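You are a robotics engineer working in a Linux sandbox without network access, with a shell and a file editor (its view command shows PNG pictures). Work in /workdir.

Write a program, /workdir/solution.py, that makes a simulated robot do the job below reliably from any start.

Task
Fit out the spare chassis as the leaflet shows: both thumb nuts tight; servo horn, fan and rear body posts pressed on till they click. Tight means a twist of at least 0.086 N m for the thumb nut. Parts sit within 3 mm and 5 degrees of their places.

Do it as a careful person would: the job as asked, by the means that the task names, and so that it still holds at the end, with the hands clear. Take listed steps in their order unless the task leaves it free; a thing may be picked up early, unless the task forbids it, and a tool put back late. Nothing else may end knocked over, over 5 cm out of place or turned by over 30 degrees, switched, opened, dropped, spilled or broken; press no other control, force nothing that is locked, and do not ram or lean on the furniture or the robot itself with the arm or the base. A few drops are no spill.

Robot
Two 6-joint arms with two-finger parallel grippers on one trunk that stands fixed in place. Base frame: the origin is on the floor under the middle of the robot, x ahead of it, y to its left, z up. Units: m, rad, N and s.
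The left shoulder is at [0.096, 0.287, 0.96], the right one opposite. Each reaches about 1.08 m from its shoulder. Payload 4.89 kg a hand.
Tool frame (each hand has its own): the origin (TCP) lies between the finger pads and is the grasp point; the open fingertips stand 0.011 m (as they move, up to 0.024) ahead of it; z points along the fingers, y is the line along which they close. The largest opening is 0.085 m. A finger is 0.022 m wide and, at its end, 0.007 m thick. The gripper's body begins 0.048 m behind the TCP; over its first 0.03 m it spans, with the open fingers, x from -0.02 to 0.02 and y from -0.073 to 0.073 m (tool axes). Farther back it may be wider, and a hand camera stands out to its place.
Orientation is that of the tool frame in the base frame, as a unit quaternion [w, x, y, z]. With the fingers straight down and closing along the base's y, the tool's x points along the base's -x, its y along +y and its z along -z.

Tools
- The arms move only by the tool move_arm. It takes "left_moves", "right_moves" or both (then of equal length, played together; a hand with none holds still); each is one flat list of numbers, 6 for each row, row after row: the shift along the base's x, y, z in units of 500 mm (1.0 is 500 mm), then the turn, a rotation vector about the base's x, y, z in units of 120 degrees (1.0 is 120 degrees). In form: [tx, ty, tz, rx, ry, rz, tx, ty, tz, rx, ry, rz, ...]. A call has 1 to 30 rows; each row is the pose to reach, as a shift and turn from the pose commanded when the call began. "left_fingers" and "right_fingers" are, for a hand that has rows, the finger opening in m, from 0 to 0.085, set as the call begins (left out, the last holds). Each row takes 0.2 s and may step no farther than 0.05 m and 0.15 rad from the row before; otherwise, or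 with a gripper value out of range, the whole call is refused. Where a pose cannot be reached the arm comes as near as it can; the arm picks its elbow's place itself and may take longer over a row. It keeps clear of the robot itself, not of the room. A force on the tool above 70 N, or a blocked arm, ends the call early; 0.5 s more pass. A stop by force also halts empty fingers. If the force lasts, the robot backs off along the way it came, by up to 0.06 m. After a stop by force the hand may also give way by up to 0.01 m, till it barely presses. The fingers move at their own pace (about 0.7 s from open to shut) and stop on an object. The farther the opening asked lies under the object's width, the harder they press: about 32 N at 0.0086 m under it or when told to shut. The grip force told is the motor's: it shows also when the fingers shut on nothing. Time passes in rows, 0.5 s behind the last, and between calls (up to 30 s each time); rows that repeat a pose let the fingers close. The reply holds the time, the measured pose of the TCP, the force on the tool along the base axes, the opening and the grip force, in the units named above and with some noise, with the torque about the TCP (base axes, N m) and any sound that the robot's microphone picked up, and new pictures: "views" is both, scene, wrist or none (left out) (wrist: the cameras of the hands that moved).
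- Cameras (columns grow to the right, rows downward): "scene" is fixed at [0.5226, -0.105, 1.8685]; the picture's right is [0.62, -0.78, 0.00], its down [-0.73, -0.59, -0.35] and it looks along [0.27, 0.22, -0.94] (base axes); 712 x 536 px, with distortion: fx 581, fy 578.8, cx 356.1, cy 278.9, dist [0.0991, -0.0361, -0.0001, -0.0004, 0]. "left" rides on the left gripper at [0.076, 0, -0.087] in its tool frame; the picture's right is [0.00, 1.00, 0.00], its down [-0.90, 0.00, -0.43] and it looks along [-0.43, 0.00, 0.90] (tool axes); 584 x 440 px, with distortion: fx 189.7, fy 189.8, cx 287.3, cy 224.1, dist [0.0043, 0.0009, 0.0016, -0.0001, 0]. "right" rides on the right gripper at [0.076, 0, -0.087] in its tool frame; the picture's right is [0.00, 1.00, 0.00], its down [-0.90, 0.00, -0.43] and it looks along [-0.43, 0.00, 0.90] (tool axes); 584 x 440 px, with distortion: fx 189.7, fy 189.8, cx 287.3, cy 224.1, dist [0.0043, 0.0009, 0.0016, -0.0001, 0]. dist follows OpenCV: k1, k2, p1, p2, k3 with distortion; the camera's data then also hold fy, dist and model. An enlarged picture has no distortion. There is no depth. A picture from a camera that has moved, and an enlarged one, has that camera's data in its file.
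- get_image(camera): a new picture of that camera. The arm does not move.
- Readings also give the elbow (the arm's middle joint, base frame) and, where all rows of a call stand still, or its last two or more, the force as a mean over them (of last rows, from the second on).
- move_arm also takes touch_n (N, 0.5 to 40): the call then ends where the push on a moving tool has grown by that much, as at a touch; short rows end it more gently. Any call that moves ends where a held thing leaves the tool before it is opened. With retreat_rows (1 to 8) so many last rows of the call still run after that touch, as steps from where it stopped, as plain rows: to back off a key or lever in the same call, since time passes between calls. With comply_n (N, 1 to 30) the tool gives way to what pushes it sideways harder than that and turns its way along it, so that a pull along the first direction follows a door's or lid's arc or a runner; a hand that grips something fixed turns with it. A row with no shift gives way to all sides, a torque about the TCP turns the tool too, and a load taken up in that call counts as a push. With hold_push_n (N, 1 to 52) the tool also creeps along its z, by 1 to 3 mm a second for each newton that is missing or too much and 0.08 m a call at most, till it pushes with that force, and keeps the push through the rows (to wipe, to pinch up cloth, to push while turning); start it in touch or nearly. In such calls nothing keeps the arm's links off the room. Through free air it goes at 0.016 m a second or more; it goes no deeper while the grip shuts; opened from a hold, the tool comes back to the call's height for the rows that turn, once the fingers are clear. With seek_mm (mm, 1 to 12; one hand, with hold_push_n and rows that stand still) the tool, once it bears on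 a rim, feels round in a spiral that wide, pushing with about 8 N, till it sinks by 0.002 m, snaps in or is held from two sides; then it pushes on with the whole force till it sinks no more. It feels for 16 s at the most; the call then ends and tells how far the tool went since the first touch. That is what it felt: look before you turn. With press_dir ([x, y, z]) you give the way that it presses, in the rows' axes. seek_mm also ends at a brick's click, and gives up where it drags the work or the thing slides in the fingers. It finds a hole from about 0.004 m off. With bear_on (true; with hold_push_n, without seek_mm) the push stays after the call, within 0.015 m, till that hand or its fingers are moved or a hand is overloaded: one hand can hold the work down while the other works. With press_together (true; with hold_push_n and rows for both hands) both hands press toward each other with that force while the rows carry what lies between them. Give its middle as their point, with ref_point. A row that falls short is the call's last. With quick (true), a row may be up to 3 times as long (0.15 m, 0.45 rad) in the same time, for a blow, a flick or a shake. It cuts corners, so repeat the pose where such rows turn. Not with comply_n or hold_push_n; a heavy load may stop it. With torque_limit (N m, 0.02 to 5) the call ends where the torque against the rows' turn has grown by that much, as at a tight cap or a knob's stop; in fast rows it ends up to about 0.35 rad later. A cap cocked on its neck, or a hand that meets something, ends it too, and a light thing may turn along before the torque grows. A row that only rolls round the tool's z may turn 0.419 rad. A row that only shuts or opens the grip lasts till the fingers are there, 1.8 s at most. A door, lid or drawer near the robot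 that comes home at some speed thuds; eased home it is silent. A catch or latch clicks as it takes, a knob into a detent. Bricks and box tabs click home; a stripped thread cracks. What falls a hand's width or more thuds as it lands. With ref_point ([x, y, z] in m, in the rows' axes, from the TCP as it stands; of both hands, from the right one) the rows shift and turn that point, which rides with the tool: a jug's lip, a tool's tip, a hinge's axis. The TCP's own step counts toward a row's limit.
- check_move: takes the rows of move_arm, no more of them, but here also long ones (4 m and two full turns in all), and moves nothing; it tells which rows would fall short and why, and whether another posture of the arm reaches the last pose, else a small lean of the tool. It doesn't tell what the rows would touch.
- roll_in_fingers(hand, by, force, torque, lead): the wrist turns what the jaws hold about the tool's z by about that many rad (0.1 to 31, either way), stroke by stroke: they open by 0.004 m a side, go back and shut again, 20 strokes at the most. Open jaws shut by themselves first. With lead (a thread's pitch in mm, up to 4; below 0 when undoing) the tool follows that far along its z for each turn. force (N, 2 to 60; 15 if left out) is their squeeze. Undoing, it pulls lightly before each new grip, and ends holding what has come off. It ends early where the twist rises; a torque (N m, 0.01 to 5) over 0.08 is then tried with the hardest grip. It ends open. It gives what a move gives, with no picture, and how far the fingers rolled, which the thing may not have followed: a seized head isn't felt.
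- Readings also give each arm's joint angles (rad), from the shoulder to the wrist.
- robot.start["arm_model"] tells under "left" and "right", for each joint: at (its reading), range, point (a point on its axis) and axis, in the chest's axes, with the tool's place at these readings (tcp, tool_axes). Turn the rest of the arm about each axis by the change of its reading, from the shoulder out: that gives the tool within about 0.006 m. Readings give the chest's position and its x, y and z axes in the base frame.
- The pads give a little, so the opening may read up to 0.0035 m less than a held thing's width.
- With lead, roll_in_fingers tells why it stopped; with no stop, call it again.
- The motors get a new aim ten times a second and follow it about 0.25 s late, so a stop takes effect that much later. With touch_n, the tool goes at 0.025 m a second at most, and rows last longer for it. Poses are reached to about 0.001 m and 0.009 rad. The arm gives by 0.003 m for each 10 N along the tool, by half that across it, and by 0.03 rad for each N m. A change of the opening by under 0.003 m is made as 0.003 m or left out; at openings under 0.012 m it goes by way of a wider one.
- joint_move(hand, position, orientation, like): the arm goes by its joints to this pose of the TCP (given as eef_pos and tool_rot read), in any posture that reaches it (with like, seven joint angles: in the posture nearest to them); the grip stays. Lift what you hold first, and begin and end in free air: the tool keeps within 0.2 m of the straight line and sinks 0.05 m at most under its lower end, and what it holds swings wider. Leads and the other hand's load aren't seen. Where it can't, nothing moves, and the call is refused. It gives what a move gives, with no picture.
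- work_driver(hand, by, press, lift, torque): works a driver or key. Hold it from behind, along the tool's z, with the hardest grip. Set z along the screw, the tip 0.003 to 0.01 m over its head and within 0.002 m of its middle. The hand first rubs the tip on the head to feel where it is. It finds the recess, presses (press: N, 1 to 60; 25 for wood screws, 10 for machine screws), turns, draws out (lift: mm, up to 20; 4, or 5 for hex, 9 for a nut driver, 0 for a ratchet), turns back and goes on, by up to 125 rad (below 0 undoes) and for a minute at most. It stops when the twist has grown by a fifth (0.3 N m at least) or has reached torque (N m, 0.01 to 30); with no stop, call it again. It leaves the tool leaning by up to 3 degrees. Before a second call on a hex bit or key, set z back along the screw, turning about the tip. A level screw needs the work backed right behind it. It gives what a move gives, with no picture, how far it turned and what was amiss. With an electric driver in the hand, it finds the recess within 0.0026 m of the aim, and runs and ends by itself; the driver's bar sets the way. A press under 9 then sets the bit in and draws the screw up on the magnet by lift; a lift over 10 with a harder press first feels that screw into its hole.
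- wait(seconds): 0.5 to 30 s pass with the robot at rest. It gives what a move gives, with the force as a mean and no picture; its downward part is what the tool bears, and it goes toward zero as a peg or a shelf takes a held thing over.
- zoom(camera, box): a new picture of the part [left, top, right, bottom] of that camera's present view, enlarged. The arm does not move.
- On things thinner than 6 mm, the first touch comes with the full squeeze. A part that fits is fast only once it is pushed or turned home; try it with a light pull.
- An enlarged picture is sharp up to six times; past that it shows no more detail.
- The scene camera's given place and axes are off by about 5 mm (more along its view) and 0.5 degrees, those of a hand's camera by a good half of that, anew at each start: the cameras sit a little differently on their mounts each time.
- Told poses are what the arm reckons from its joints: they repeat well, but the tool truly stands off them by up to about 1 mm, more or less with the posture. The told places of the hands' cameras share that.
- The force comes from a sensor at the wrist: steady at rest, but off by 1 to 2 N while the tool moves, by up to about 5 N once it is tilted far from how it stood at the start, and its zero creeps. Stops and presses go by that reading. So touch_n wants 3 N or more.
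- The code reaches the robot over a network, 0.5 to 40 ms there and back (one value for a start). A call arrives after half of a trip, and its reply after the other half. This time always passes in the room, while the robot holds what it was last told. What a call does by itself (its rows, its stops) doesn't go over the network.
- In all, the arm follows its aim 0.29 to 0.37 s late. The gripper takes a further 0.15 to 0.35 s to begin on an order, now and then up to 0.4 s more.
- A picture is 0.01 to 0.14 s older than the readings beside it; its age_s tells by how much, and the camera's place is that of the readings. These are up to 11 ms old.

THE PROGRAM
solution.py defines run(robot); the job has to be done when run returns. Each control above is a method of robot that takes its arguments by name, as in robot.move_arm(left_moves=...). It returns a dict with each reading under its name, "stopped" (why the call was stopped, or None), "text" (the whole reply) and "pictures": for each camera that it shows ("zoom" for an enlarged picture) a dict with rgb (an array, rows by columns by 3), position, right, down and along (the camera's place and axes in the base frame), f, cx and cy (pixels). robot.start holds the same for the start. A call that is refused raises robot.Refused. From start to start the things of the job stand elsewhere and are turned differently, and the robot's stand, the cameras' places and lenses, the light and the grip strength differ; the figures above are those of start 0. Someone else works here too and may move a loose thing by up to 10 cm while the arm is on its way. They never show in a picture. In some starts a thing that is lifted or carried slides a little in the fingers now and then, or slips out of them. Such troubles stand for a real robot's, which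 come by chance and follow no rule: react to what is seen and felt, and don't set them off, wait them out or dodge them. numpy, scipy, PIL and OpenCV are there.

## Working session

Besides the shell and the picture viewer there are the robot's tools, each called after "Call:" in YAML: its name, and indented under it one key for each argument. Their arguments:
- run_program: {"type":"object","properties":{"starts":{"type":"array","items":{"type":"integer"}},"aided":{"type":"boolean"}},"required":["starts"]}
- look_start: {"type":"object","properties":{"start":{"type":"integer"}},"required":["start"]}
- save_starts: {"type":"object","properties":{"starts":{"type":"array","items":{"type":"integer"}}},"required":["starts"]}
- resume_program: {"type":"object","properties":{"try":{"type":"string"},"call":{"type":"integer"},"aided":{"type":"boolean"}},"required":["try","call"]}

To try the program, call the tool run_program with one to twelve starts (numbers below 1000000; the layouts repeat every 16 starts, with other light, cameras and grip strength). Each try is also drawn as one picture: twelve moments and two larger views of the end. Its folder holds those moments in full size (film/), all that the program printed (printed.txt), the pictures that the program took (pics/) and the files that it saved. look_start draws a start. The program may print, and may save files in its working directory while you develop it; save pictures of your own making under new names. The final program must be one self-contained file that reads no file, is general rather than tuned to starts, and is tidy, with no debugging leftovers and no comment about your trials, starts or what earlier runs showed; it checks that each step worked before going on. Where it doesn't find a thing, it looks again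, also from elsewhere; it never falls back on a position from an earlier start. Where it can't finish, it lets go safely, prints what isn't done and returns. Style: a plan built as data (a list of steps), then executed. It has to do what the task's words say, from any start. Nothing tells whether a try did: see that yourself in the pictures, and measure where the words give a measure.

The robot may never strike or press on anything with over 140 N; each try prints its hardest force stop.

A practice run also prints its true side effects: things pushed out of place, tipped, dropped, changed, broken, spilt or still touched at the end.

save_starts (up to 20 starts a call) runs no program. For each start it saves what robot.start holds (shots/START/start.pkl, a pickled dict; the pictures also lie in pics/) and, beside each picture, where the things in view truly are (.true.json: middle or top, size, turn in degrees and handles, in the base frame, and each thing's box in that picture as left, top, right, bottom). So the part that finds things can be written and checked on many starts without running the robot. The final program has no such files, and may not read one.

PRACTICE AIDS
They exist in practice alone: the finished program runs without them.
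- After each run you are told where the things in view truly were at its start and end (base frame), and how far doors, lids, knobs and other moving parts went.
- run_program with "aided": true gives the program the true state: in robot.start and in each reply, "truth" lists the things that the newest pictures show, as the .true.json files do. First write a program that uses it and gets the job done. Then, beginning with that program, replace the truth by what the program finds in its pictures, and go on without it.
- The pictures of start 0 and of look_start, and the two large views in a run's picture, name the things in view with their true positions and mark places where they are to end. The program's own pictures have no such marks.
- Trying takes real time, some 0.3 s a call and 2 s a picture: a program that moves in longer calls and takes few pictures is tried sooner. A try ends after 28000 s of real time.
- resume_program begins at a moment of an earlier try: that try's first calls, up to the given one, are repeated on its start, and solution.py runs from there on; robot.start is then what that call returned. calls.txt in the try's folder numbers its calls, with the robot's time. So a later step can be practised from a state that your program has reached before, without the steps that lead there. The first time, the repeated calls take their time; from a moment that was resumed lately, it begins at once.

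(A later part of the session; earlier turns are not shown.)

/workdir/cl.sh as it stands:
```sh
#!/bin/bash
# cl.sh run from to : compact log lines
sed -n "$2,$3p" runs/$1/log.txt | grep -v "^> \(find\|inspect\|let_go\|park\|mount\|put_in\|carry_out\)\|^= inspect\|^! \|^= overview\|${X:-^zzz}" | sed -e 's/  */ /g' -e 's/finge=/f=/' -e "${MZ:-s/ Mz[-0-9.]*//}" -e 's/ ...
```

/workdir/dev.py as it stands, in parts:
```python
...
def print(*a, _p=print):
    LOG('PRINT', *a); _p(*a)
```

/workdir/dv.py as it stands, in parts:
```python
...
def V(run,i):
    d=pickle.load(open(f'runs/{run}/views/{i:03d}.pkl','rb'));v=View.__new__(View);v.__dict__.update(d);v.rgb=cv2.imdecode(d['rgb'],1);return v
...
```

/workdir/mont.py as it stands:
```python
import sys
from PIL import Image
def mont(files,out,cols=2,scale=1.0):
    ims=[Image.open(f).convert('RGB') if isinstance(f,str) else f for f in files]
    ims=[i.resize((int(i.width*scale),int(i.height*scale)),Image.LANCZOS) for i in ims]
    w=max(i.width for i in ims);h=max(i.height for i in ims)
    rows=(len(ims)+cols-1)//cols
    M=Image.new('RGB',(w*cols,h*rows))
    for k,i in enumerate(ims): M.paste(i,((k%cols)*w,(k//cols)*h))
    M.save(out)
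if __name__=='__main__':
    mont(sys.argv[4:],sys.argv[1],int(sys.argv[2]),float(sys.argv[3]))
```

```bash
cd /workdir && for s in 56 64; do echo == $s; sort -s -k1,1 runs/030_start$s/exp.txt; done
```

```text
== 56
25           29.4/22 | 30.1/20 30.1/20 up 30.1/20 30.1/20 30.1/20 down 30.4/20
25           25.3/0 | 25.3/0 25.3/0 up 25.3/0 25.3/0 25.3/0 down 25.3/0
25           30.1/20 | 30.1/20 30.1/21 up 30.1/20 30.1/20 30.1/20 down 30.1/20
33           37.8/15! | 37.1/2 32.6/24 up 35.8/0! 33.3/0 33.3/0 down 33.3/0
33           32.0/1! | 32.0/1 32.0/1 up 31.7/0 31.7/0 31.7/0 down 32.0/1
33           33.3/0 | 33.3/0 33.3/1 up 33.3/0 33.3/0 33.3/1 down 33.6/0
37           37.8/1 | 37.8/0 37.8/0 up 37.1/0 37.1/0 37.1/0 down 37.8/2
37           36.8/0 | 36.8/0 36.8/0 up 36.8/1 36.8/0 36.8/1 down 36.8/1
37           37.1/0 | 37.1/0 37.1/0 up 37.8/1 37.1/0 37.1/0 down 37.8/1
39           38.7/2 | 38.7/2 38.7/2 up 38.7/2 38.7/2 38.7/2 down 38.7/2!
39           38.7/1 | 38.7/0 38.7/1 up 38.7/0 38.7/0 38.7/0 down 39.0/1
39           37.8/0 | 37.8/0 37.8/0 up 37.8/0 37.8/1 37.8/0 down 37.8/1
43,39        43.5/0 39.0/2 | 39.0/2 39.0/1 up 39.0/1 39.0/1 39.0/2 down 39.0/2
43,39        42.9/0 39.0/2 | 39.0/2 39.0/1 up 39.0/1 39.0/2 39.0/1 down 39.7/3!
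43,39        43.2/0 40.0/1! | 39.7/1 39.7/1 up 39.7/1 39.7/1 39.7/2 down 39.7/2
44,37        44.8/0 38.1/3 | 38.1/3 38.1/3 up 37.8/2 37.8/3 37.8/3 down 38.1/4
44,37        44.2/0 38.1/3 | 38.1/3 38.1/3 up 38.1/2 38.1/3 38.1/3 down 38.1/3
44,37        44.5/0 38.1/3 | 38.1/4 38.1/3 up 37.8/3 37.8/3 37.8/2 down 38.1/5
44,40,37     44.5/0 39.0/2 37.1/4 | 37.1/4 37.1/4 up 37.1/3 37.1/3 37.1/3 down 37.8/4
44,40,37     44.5/0 39.0/2 37.1/4 | 37.1/4 37.1/4 up 37.1/4 37.1/2 37.1/3 down 37.1/4
44,40,37     44.5/0 39.0/2 37.1/3 | 37.1/3 37.1/3 up 37.1/4 37.1/3 37.1/3 down 37.1/3
44,40,37,33  44.5/0 39.7/1 36.8/4 38.1/3! | 30.1/19 32.6/20 up 33.9/3 34.9/6 34.9/6 down 35.2/6
44,40,37,33  44.2/0 40.3/1 36.5/5 35.2/13 | 36.8/1 30.4/21 up 33.9/0 33.9/0 33.9/0 down 33.9/0!
44,40,37,33  44.2/0 39.7/2 38.4/3! 40.3/4! | 34.6/6 34.6/7 up 34.6/6 34.6/7 34.6/6 down 34.6/7
== 64
25           29.7/24 | 29.7/23 29.7/23 up 29.7/22 29.7/23 29.7/23 down 29.7/22
25           29.7/22 | 29.7/22 29.7/22 up 29.7/22 29.7/22 29.7/22 down 29.7/21
25           30.0/21 | 30.0/21 30.0/20 up 30.0/21 30.0/20 30.0/21 down 30.0/20
33           34.7/13 | 34.3/0 34.3/8 up 34.3/6 34.3/6 34.3/6 down 34.3/7
33           34.7/6 | 34.7/6 34.7/6 up 34.7/6 34.7/6 34.7/6 down 34.7/6
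33           34.7/6 | 34.7/6 34.7/6 up 34.7/6 34.7/6 34.7/6 down 34.7/6
37           38.0/2 | 38.0/2 38.0/3 up 38.0/3 38.0/3 38.0/3 down 38.0/3
37           37.6/4! | 37.6/3 37.6/3 up 37.6/3 37.6/2 37.6/3 down 37.6/3
37           37.6/3 | 37.6/3 37.6/4 up 37.6/3 37.6/4 37.6/3 down 37.6/3
39           38.9/3 | 38.9/2 38.3/2 up 38.3/2 38.3/2 38.3/2 down 38.3/2
39           38.0/3 | 38.0/2 38.0/2 up 38.0/2 38.0/2 38.0/2 down 38.3/2
39           38.9/2 | 38.9/2 38.9/2 up 38.9/1 38.9/2 38.9/2 down 38.9/2
43,39        43.6/0 39.3/2 | 39.3/1 39.3/3 up 39.3/1 39.3/2 39.3/2 down 39.3/2
43,39        42.9/0 39.3/2 | 39.3/2 39.3/2 up 39.3/2 39.3/1 39.3/2 down 39.3/2
43,39        43.6/0 38.9/2 | 38.9/2 38.9/2 up 38.3/1 38.3/2 38.3/2 down 38.3/2
44,37        44.6/0 36.0/4 | 36.0/4 36.0/5 up 36.0/4 36.0/4 36.0/4 down 36.0/4
44,37        43.9/0 38.0/3 | 38.0/2 38.0/2 up 38.0/3 38.0/3 38.0/3 down 38.0/2
44,37        44.9/0 37.6/2 | 37.6/2 37.6/3 up 37.6/3 37.6/3 37.6/3 down 37.6/3
44,40,37     43.9/0 40.3/1 38.0/3! | 37.6/2 37.6/3 up 37.6/4 37.6/3 37.6/3 down 37.6/3
44,40,37     43.9/0 40.3/1 38.0/2! | 38.0/3 38.0/3 up 38.0/2 38.0/2 38.0/3 down 38.0/2
44,40,37     44.6/0 39.3/1 37.3/4 | 37.3/3 37.3/4 up 37.3/3 37.3/4 37.3/3 down 37.3/4
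44,40,37,33  44.6/0 39.3/1 37.3/3 33.7/8 | 35.3/5 34.7/6 up 34.7/5 34.7/6 34.7/6 down 34.7/6
44,40,37,33  43.6/0 39.9/1 37.3/3 35.3/6 | 34.7/5 34.7/5 up 34.7/6 34.7/6 34.7/5 down 34.7/6
44,40,37,33  43.9/0 40.3/1 37.0/4 36.3/4 | 29.7/22 34.7/12 up 37.0/3! 32.3/26 35.3/12 down 34.0/20
```

```bash
cd /workdir; for s in 60 56; do awk '/^STATE 10/,/^STATE 11/' runs/029_start$s/log.txt | awk '/^> line_up/,/PRINT/' | sed -e 's/  */ /g' -e 's/ Mz[-0-9.]*//' | grep -v "^!\|view" | cut -c1-130 | head -$((s==60?8:22)); echo; done
```

```text
> line_up left foam bumper foam bumper [0. 0. 0.] T0.0 y0.0
 #562 942s move 19 -> [672.7 182.9 864.6] L0 F[-0.1 -1. 0.1] w34.8 g6 
 held foam bumper share 0.86/0.86 d[-0.01 -0.03 0.08] r[ 0. 0.08 -0. ]
 fit refit chassis share 0.84 d[-1.52 -0.06 0.13] r[ 0.01 -0. 0.42] -> [726.3 12.3 740.2] T0.0 y-71.9
 #565 945s move 1 -> [671. 182.5 856.9] L0 F[ 0.1 -0.9 0.4] w34.8 g6 
 held foam bumper share 0.84/0.84 d[-0.02 0.03 0.04] r[ 0.01 -0.03 -0. ]
 fit refit chassis share 0.85 d[-0.05 0.32 -0.07] r[ 0. -0. 0.01] -> [726.3 12.7 740.1] T0.0 y-71.9
 #568 947s move 1 -> [670.7 183. 856.5] L0 F[ 0.2 -0.7 0.4] w34.8 g6 

> line_up left foam bumper foam bumper [0. 0. 0.] T0.0 y-0.0
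 #659 1144s move 14 -> [736.8 228.9 864.3] L0 F[ 0.8 -0.3 1.2] w34.6 g7 
 held foam bumper share 0.24/0.55 d[ 3.15 0.03 -8.83] r[-0.02 6.95 0.65]
 fit refit chassis share 0.79 d[0.54 0.69 0.29] r[0.01 0.01 0.23] -> [723.5 51. 740.2] T0.0 y-94.1
 #662 1147s move 1 -> [736.5 229.7 850. ] L7 F[2.5 0.2 4.2] w34.6 g7 
 held foam bumper share 0.37/0.66 d[ 2.42 -0.29 -0.63] r[-0.04 5.66 0.33]
 fit refit chassis share 0.77 d[-0.29 -0.09 -0.15] r[-0.02 -0.01 -0.05] -> [723.2 50.9 740.1] T0.0 y-94.1
 #665 1150s move 1 -> [735. 230. 848.3] L12 F[-0.9 -0.4 6.5] w34.6 g7 
 held foam bumper share 0.45/0.71 d[ 2.1 0.04 -0.13] r[0.03 5.06 0.73]
 fit refit chassis share 0.79 d[ 0.21 -0.12 0.08] r[-0.02 -0.01 0.01] -> [723.4 50.8 740.2] T0.0 y-94.1
 #668 1153s move 1 -> [733. 229.8 847.8] L17 F[-3.6 -0.8 4.8] w34.6 g7 
 held foam bumper share 0.50/0.74 d[ 1.63 -0.01 0.32] r[0.02 3.64 0.12]
 fit refit chassis share 0.82 d[-0.62 -0. -0.07] r[ 0.01 0.01 -0.06] -> [722.8 50.8 740.1] T0.0 y-94.2
 #671 1156s move 1 -> [733.5 229.8 848.4] L21 F[-5.4 0.7 5. ] w34.9 g7 
PRINT At the foam bumper: the foam bumper could not be lined up.
> line_up left foam bumper foam bumper [0. 0. 0.] T0.0 y-0.0
 #725 1245s move 6 -> [737. 230.2 862.9] L7 F[ 0.7 -0.4 0.6] w33.3 g8 
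 held foam bumper share 0.88/0.88 d[ 0. -0.02 0. ] r[ 0.02 0.07 -0. ]
 fit refit chassis share 0.77 d[ 0.13 -0.2 0.21] r[ 0.01 -0. -0.19] -> [723.8 50.9 740. ] T0.0 y-94.3
 #728 1248s move 1 -> [737.3 230.4 856.1] L7 F[ 0.7 -0.4 1.5] w33.3 g9 
 held foam bumper share 0.89/0.89 d[ 0.01 0.02 -0.01] r[ 0.02 0.01 -0.02]
 fit refit chassis share 0.79 d[ 0.05 -0.05 0.04] r[-0.01 -0.01 0.01] -> [723.8 50.8 740.1] T0.0 y-94.3
```

```bash
cd /workdir && n=$(grep -n "STATE 4" runs/029_start63/log.txt | cut -d: -f1); W=150 X="^ *#\|^ *~\|^ *fit refit\|^ *left" ./cl.sh 029_start63 $n $((n+95)); sed -n '/^def locate/,$p' src/35_find.py; cat sv.py | head -30
```

```text
STATE 4 call 236
 view 60 zoom 5.9
 view 61 zoom 5.3
= locate fan [963.5 -41.4 740. ] T0.0 y74.1 True -> 0.934 [964.7 -42.5 740.1] T0.0 y73.8 
= route fan fan -> right c3.6 lean 30/30 w30/42/38 False [4s]
> pick fan right c3.6 lean 30/30 w30/42/38
 view 62 zoom 5.9
 fit pick fan 1.00 d[-1.35 1.3 -0.07] r[-0.05 -0.06 0.28] -> [963.4 -41.2 740.1] T0.1 y-15.9
 view 63 zoom 3.2
 fit learn_held fan 1.00 d[-0.52 0. -0.07] r[ 0.02 -0.07 0.04] -> [964.2 -41.4 740.2] T0.1 y-15.3
> lift right fan 0.015
= lift right fan 0.015 -> True 
> set_down right fan [660. -10. 740.] T0.0 y15.0 0.0375
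PRINT At the fan: the right arm did not arrive (stopped in row 5 (right hand): the held thing left the tool; the commanded pose is now the measured on
> recover fan
 view 64 zoom 4.0
 view 65 zoom 5.2
= locate fan [864.1 -31.1 777.6] T0.6 y-5.6 True -> 0.21 [827.9 -68.3 755.6] T98.0 y-153.4 [11s]
 view 66 zoom 1.7
 view 67 zoom 1.6
 matches fan [1s]
 matches fan tumbled 0.61 [948.9 -66.6 757.1] T92.8 y138.8 [14s]
 view 68 zoom 4.0
 view 69 zoom 6.0
= locate fan [948.9 -66.6 757.1] T92.8 y138.8 True -> 0.865 [950.5 -66.5 754.2] T90.4 y143.0 
= route fan fan -> right c2.7 lean 22/60 w30/42/38 False 
> pick fan right c2.7 lean 22/60 w30/42/38
 view 70 zoom 6.0
 fit pick fan 0.88 d[-0.45 -0.82 0.02] r[ 0.16 -0.13 0.12] -> [950. -67.3 754.2] T90.2 y42.9
 view 71 zoom 3.2
 fit learn_held fan 0.94 d[0.29 0.03 0. ] r[-0.02 0.03 0.1 ] -> [950.2 -67.5 754.7] T89.8 y-163.6
> lift right fan 0.015
= lift right fan 0.015 -> True 
> set_down right fan [660. -30. 751.4] T52.0 y90.0 0.0375
 view 72 zoom 3.0
 held fan 0.81/0.83 d[-0.02 0. -0.01] r[ 0.03 0.09 -0.07]
 view 73 zoom 4.7
 view 74 zoom 3.6
= locate fan [660.1 -30.2 751. ] T52.1 y89.8 True -> 0.911 [660.4 -24.4 740.1] T0.0 y90.3 
= route fan fan -> left c2.1 lean 0/0 w30/42/38 True 
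> pick fan left c2.1 lean 0/0 w30/42/38
 view 75 zoom 6.0
 fit pick fan 1.00 d[ 0.79 -1.08 0.03] r[-0.01 -0.05 -0.16] -> [661.2 -25.5 740.2] T0.0 y0.1
def locate(kind, evidence, guess, others, may_tumble):
    """The exact pose of a part that close views show near a guess: merit and pose."""
    def best_of(poses):
        return max([best] + [refine(kind, evidence, polish(kind, evidence, pose, False)[1], others) for pose in poses],
                   key=lambda match: match[0])

    best = refine(kind, evidence, guess, others)
    best = best_of([guess])
    for tumbled, count in ((False, 2), (True, 6))[:1 + may_tumble]:
        if best[0] < GOOD_MERIT or (kind is SERVO and not tumbled):
            middle = apply(best[1] if best[0] > 0.35 else guess, kind.middle)
            best = best_of(scan(kind, evidence, middle, 0.012, attitudes(kind, tumbled), RISES)[:count])
    if best[0] < GOOD_MERIT and tilt_of(best[1]) > 20 * DEG:
        best = best_of([placed(kind, best[1][:3, :3] @ turn(axis * np.pi), apply(best[1], kind.middle)) for axis in np.eye(3)])
    if tilt_of(best[1]) > 135 * DEG:
        twins = [refine(kind, evidence, kind.overturned(best[1], thickness), others) for thickness in (2.5 * MM, None)]
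        best = max(best, *twins, key=lambda match: match[0])
    return best

# sv.py run out cols scale idx[:name] ...
from dv import *
run=sys.argv[1];I=[]
for a in sys.argv[4:]:
    i,_,n=a.partition(':');v=V(run,int(i))
    I.append(draw(v,[x for m in n.split(',') for x in nxt(run,int(i),m)] if n else [],float(sys.argv[3])))
mont(I,'v/a.png',int(sys.argv[2]))
```

```bash
cd /workdir && python3 - <<'E'
from dv import *
for i in (60,61,68,69,73,74):
    v=V('029_start63',i); t=[x for x in (v.truth or []) if 'fan' in x['name']]; print(i,[(np.round(x['centre'],3),x['tilt']) for x in t])
I=[cv2.resize(V('029_start63',i).rgb,(438,330)) for i in (60,61,68,69,73,74)]
cv2.imwrite('v/a.png',np.vstack([np.hstack(I[:3]),np.hstack(I[3:])])[...,::-1])
E
sed -n '1,/^def locate/p' src/35_find.py
```

```text
60 [(array([ 0.964, -0.042,  0.746]), 0)]
61 [(array([ 0.964, -0.042,  0.746]), 0)]
68 [(array([ 0.954, -0.063,  0.755]), 90)]
69 [(array([ 0.954, -0.063,  0.755]), 90)]
73 [(array([ 0.66 , -0.025,  0.746]), 180)]
74 [(array([ 0.66 , -0.025,  0.746]), 180)]

# ---------------------------------------------------------------------------- finding things by colour

RING = LABELS["any"]
FAIR_MERIT, SURE_MERIT, GOOD_MERIT = 0.5, 0.7, 0.85
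RISES = np.array([-7, 0, 7, 14]) * MM
BACK_OF_TABLE = 0.92


class Evidence:
    """What a view shows that the things already known do not explain."""

    def __init__(self, view, known, largest=None):
        self.view = view
        labels = np.zeros(view.rgb.shape[:2], np.uint8)
        for model, pose in known:
            view.paint(labels, model, pose)
        view.paint(labels, *view.fingers, colour="fingers")
        explained = np.take_along_axis(view.colours, labels[None], 0)
        self.hidden = self.clutter = labels == LABELS["fingers"]
        if largest:
            self.clutter = self.hidden | self.surroundings((labels == 0) & (explained[0] < 0.5), largest)
        layers = np.r_[view.colours[:RING] - explained, explained - 1, np.ones_like(explained)] * ~self.clutter
        self.layers = np.pad(layers, ((0, 0), (1, 1), (1, 1)))

    def surroundings(self, strange, largest):
        """The pixels off the mat, and those of bulky things at the back of the table."""
        view = self.view
        familiar = cv2.morphologyEx((~strange & ~self.hidden).astype(np.uint8), cv2.MORPH_OPEN, np.ones((9, 9), np.uint8))
        if not familiar.any():
            return strange
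        off_mat = cv2.fillConvexPoly(np.ones_like(familiar), cv2.convexHull(cv2.findNonZero(familiar)), 0)
        rows, columns = np.indices(strange.shape).reshape(2, -1)
        at_back = view.on_plane(np.c_[columns, rows], TABLE)[:, 0].reshape(strange.shape) > BACK_OF_TABLE
        span = int(largest * view.focal / (view.eye[2] - TABLE))
        bulky = cv2.morphologyEx(((strange | self.hidden) & at_back).astype(np.uint8) | off_mat, cv2.MORPH_OPEN,
                                 np.ones((span, span), np.uint8))
        bulky = cv2.dilate(bulky, np.ones((span // 3,) * 2, np.uint8)) & at_back
        return (bulky | cv2.dilate(off_mat, np.ones((9, 9), np.uint8))).astype(bool) & strange

    def template(self, kind, pose):
        """Sample pixels of a model and of a ring round it: class, place from its middle, area of each."""
        middle = apply(pose, kind.middle)
        scale = self.view.focal / max(self.view.depth(middle), 0.05)
        ring = int(np.clip(3 * MM * scale, 2, 12))
        pixels = np.clip(self.view.project(apply(pose, kind.corners)), -self.view.size, 2 * self.view.size)
        corner = pixels.min(0) - ring - 1
        labels = np.zeros((np.ptp(pixels, axis=0)[::-1] + 2 * ring + 3).astype(int), np.uint8)
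        self.view.paint(labels, kind.model, pose, corner)
        grown = cv2.dilate(labels, np.ones((2 * ring + 1,) * 2, np.uint8)) > 0
        stride = int(np.sqrt(grown.sum() / 500)) + 1
        rows, columns = np.nonzero((grown & (labels != RING))[::stride, ::stride])
        classes = labels[rows * stride, columns * stride]
        places = np.c_[columns, rows] * stride + corner - self.view.project(middle)
        return np.where(classes == 0, RING, classes), places, (stride / scale) ** 2

    def sample(self, classes, places, middles):
        pixels = np.clip((self.view.project(middles) + 1.5).astype(np.float32)[:, None] + places.astype(np.float32),
                         0, (self.view.size + 1).astype(np.float32)).astype(np.int32)
        return self.layers[classes, pixels[..., 1], pixels[..., 0]]


def placed(kind, rotation, middle):
    return make_pose(middle - rotation @ kind.middle, rotation)


def best_match(kind, evidence, rotation, middles):
    """The score and pose of the best of these places for the model's middle."""
    total = np.zeros(len(middles))
    pose = placed(kind, rotation, middles.mean(0))
    for item in evidence:
        classes, places, area = item.template(kind, pose)
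        total += item.sample(classes, places, middles).sum(1) * area
    return total.max(), placed(kind, rotation, middles[total.argmax()])


def match_quality(kind, evidence, pose):
    """Near 1 where a model explains its pixels and stands free, near 0 or below where it does not."""
    gain, seen = np.zeros(2), np.zeros(2)
    for item in evidence:
        classes, places, _ = item.template(kind, pose)
        middle, ring = apply(pose, kind.middle)[None], classes == RING
        gain += np.bincount(ring, item.sample(classes, places, middle)[0], 2) / max(len(ring), 1)
        seen += np.bincount(ring, item.sample(RING + 1, places, middle)[0], 2) / max(len(ring), 1)
    return gain / np.maximum(seen, 1e-6) @ [1, 0.7] * min(1.0, seen.sum() / 0.7)


def grid(spans, counts):
    return np.stack(np.meshgrid(*[np.linspace(-span, span, count) for span, count in zip(spans, counts)]), -1).reshape(-1, 3)


def attitudes(kind, tumbled):
    """Rotations worth trying: upright, or else lying any other way."""
    count = 36 if kind.radius > 0.03 else 24
    if not tumbled:
        return turns_about_z(count)[:max(1, count // len(kind.symmetries))]
    sides = turns_about_z(4)[:max(1, 4 // len(kind.symmetries))]
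    tilts = (25, 50, 75, 90, 110, 140, 180) if kind.symmetries is ROUND else (25, 55, 90, 115, 150, 180)
    return [yaw @ turn([tilt * DEG, 0, 0]) @ side for tilt in tilts for side in sides for yaw in turns_about_z(count)]


def scan(kind, evidence, around, radius, rotations, rises):
    """Poses with the middle near a place, on the table or so far above the place: best first, each turned another way."""
    step = max(radius / 8, min(kind.size.min() / 6, 4 * MM))
    offsets = grid((radius, radius, 0), (2 * int(radius / step) + 1,) * 2 + (1,)) + around * [1, 1, 0]
    matches, poses = [], []
    for rotation in rotations:
        lying = TABLE - ((kind.corners - kind.middle) @ rotation[2]).min()
        heights = [lying] + [around[2] + rise for rise in rises if around[2] + rise > lying + 2 * MM]
        matches.append(best_match(kind, evidence, rotation, (offsets[:, None] + np.outer(heights, UP)).reshape(-1, 3)))
    for _, pose in sorted(matches, key=lambda match: -match[0])[:120]:
        if all(kind.gap(pose, other)[1] > 40 * DEG for other in poses):
            poses.append(pose)
    return poses


def polish(kind, evidence, pose, upright):
    """Climbs to the best match near a pose."""
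    for step in (4 * MM, 2 * MM, 1 * MM):
        angle = min(step / kind.radius * 1.5, 15 * DEG)
        turns = [np.eye(3)] + [turn(axis * angle * s) for axis in ([UP] if upright else np.eye(3)) for s in BOTH]
        offsets = grid((step, step, 0), (5, 5, 1)) if upright else grid((step,) * 3, (5, 5, 3))
        for _ in range(8):
            before = pose
            score, pose = max((best_match(kind, evidence, change @ pose[:3, :3], apply(pose, kind.middle) + offsets)
                               for change in turns), key=lambda match: match[0])
            pose = raised(pose, max(0.0, TABLE - 1.5 * MM - apply(pose, kind.corners)[:, 2].min()))
            if np.less(difference(before, pose), (0.6 * step, 1e-6)).all():
                break
    return score, pose


def twisted(kind, item, pose):
    """The pose turned about the part's own axis so that its colours fit best."""
    angles = np.arange(-24, 25, 1.5) * DEG
    poses = [pose @ make_pose(rotation=spin(angle)) for angle in angles]
    scores = [match_quality(kind, [item], pose) for pose in poses]
    return poses[np.convolve(scores - np.min(scores), np.hanning(7), "same").argmax()]


def key_patches(kind, item):
    """How much of a thing's key colour lies unexplained round each pixel, and the pixels where that peaks."""
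    span = max(3, int(kind.size[:2].min() * 0.8 * item.view.focal / (item.view.eye[2] - TABLE)))
    level = cv2.blur(cv2.blur(np.maximum(item.layers[LABELS[kind.key], 1:-1, 1:-1], 0), (span, span)), (span, span))
    peaks = np.argwhere((level == cv2.dilate(level, np.ones((span, span), np.uint8))) & (level > 0.05))
    return level, peaks[np.argsort(-level[tuple(peaks.T)])[:60], ::-1]


def likely_places(kind, evidence, on_table, ground):
    """Where the views agree on a patch of a thing's key colour, with something there for it to lie on."""
    levels, peaks = zip(*[key_patches(kind, item) for item in evidence])
    heights = TABLE + (kind.size.min() / 2 + np.arange(0, 0.08, 0.003) if kind.grips else kind.size[2:] / 2)
    found = []
    for item, pixels in zip(evidence, peaks):
        for pixel in pixels:
            ray = item.view.on_plane(np.tile(pixel, (len(heights), 1)), heights[:, None])
            hover = ray[:, 2] - ground(ray) - kind.size[2] / 2
            total, count = np.zeros((2, len(ray)))
            for other, level in zip(evidence, levels):
                spots = other.view.project(ray)
                columns, rows = np.clip(spots, 0, other.view.size - 1).astype(int).T
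                seen = other.view.shows(spots, -1) & ~other.hidden[rows, columns]
                total, count = total + seen * np.sqrt(abs(level[rows, columns])), count + seen
            score = total / np.maximum(count, 1) - 0.5 * abs(hover) - (hover > 0.012)
            found.append((score.max(), ray[score.argmax()]))
    chosen = []
    for _, place in sorted(found, key=lambda entry: -entry[0]):
        if on_table(place) and all(np.linalg.norm(place - other) > max(0.4 * kind.radius, 0.012) for other in chosen):
            chosen.append(place)
    return chosen


def search(kind, evidence, places, tumbled):
    """The matches for a thing at these places, best first: quality and pose."""
    matches = [(-1.0, None)]
    for place in places:
        near = [item for item in evidence if item.view.shows(item.view.project(place), -20)]
        rises = np.array([-6, 0, 6] if len(near) > 1 else [0]) * MM if kind.grips else []
        pose = scan(kind, near, place, max(0.55 * kind.radius, 0.012), attitudes(kind, tumbled), rises)[0]
        if match_quality(kind, near, pose) > matches[0][0] - 0.3:
            pose = polish(kind, near, pose, not tumbled)[1]
            matches = sorted(matches + [(match_quality(kind, near, pose), pose)], key=lambda match: -match[0])
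    return [match for match in matches if match[0] > 0.05]


def fins_crosswise(views, pose):
    """Whether the speed control's fins run across the x of this pose."""
    along, across = 0.0, 0.0
    for view in views:
        top = apply(pose, grid((11 * MM, 11 * MM, 0), (60, 60, 1)) + UP * 18 * MM).reshape(60, 60, 3)
        patch = cv2.remap(view.contrast.sum(2), view.project(top).astype(np.float32), None, cv2.INTER_LINEAR)
        along, across = along + patch.mean(0).var(), across + patch.mean(1).var()
    return along > across


def refine(kind, evidence, pose, others):
    """Fits a rough pose to the edges; gives a merit of up to about 1, and the pose."""
    spacing = max(0.6 * MM, kind.radius / 50)
    sights = [item.view.sight(kind.model, others + [item.view.fingers], spacing) for item in evidence]
    starts = [pose]
    if kind is CONTROL and fins_crosswise([item.view for item in evidence], pose):
        starts = [pose @ make_pose(rotation=spin(np.pi / 2))]
    if tilt_of(pose) < 20 * DEG:
        level = placed(kind, swing(starts[0][:3, 2], UP) @ starts[0][:3, :3], apply(pose, kind.middle))
        starts += [level] + [raised(level, TABLE - level[2, 3])] * int(level[2, 3] < TABLE + 4 * MM)
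    slacks = ((3, 3, 3, 10, 10, 10), (3, 3, 3, 0.02, 0.02, 10), (3, 3, 0.1, 0.02, 0.02, 10))
    fits = [fit_edges(sights, start, slack) for start, slack in zip(starts, slacks)]
    hardly_tilted = len(fits) > 1 and tilt_of(fits[0][0]) * kind.radius < 0.9 * MM
    bonuses = (-0.15 * hardly_tilted - 0.08 * round(tilt_of(pose) / (90 * DEG)), 0.03, 0.06)
    return max(((0.6 * (share + bonus) + 0.5 * match_quality(kind, evidence, pose), pose)
                for (pose, share), bonus in zip(fits, bonuses)), key=lambda match: match[0])


def locate(kind, evidence, guess, others, may_tumble):
```

View /workdir/v/a.png

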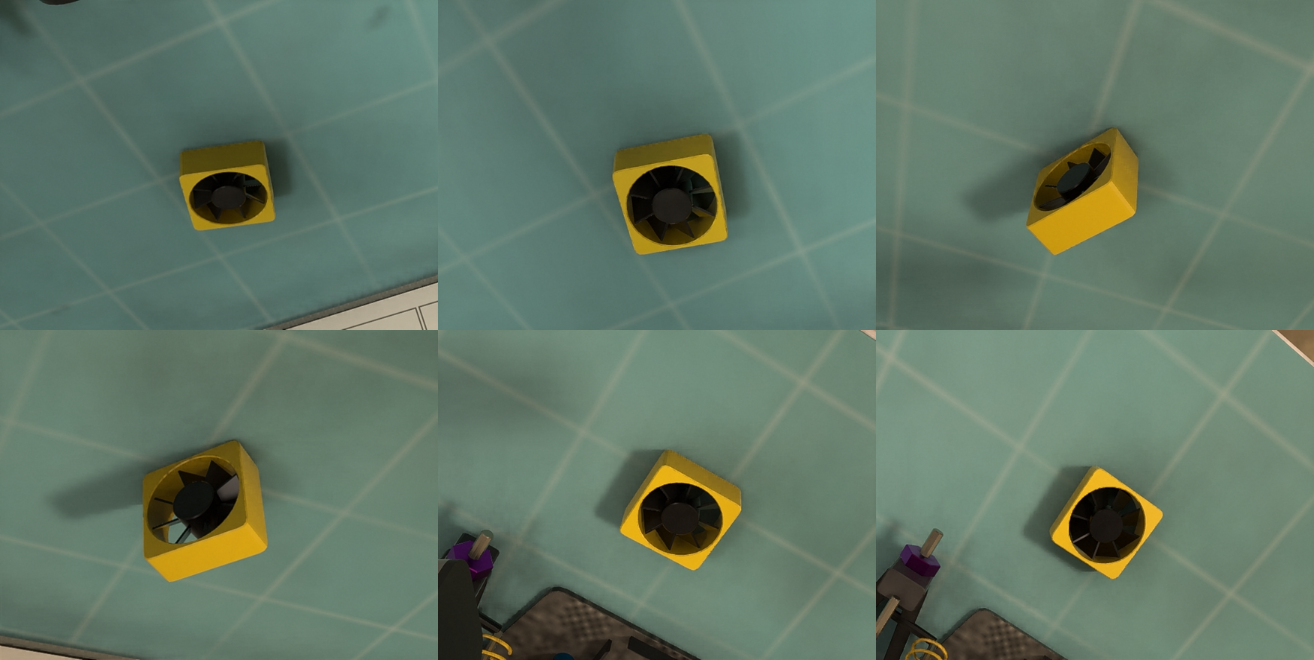

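```bash
cd /workdir && python3 - <<'E'
from dv import *
import re,glob
# any recorded view in which truth shows a tilted receiver / bumper
for f in sorted(glob.glob('runs/02[5-9]_start*/log.txt')):
    for l in open(f):
        m=re.match(r'= locate (receiver|foam bumper).*-> ([0-9.]+) \[.*\] T([0-9.]+)',l)
        if m and float(m.group(3))>30 and float(m.group(2))>0.5: print(f[5:16],l.strip()[:140])
def views(run,name):
    L=open('runs/%s/log.txt'%run).read().split('\n'); out=[]
    for i,l in enumerate(L):
        if l.startswith('= locate '+name):
            out+=[int(x.split()[1]) for x in L[i-14:i] if x.startswith('  view')][-2:]
    return out
I=[]
for run,name in (('029_start54','receiver'),('029_start61','receiver'),('029_start54','foam bumper')):
    for i in views(run,name)[:2]: I.append(cv2.resize(V(run,i).rgb,(438,330)))
cv2.imwrite('v/a.png',np.vstack([np.hstack(I[:3]),np.hstack(I[3:6])])[...,::-1])
E
```

```text
(no output)
```

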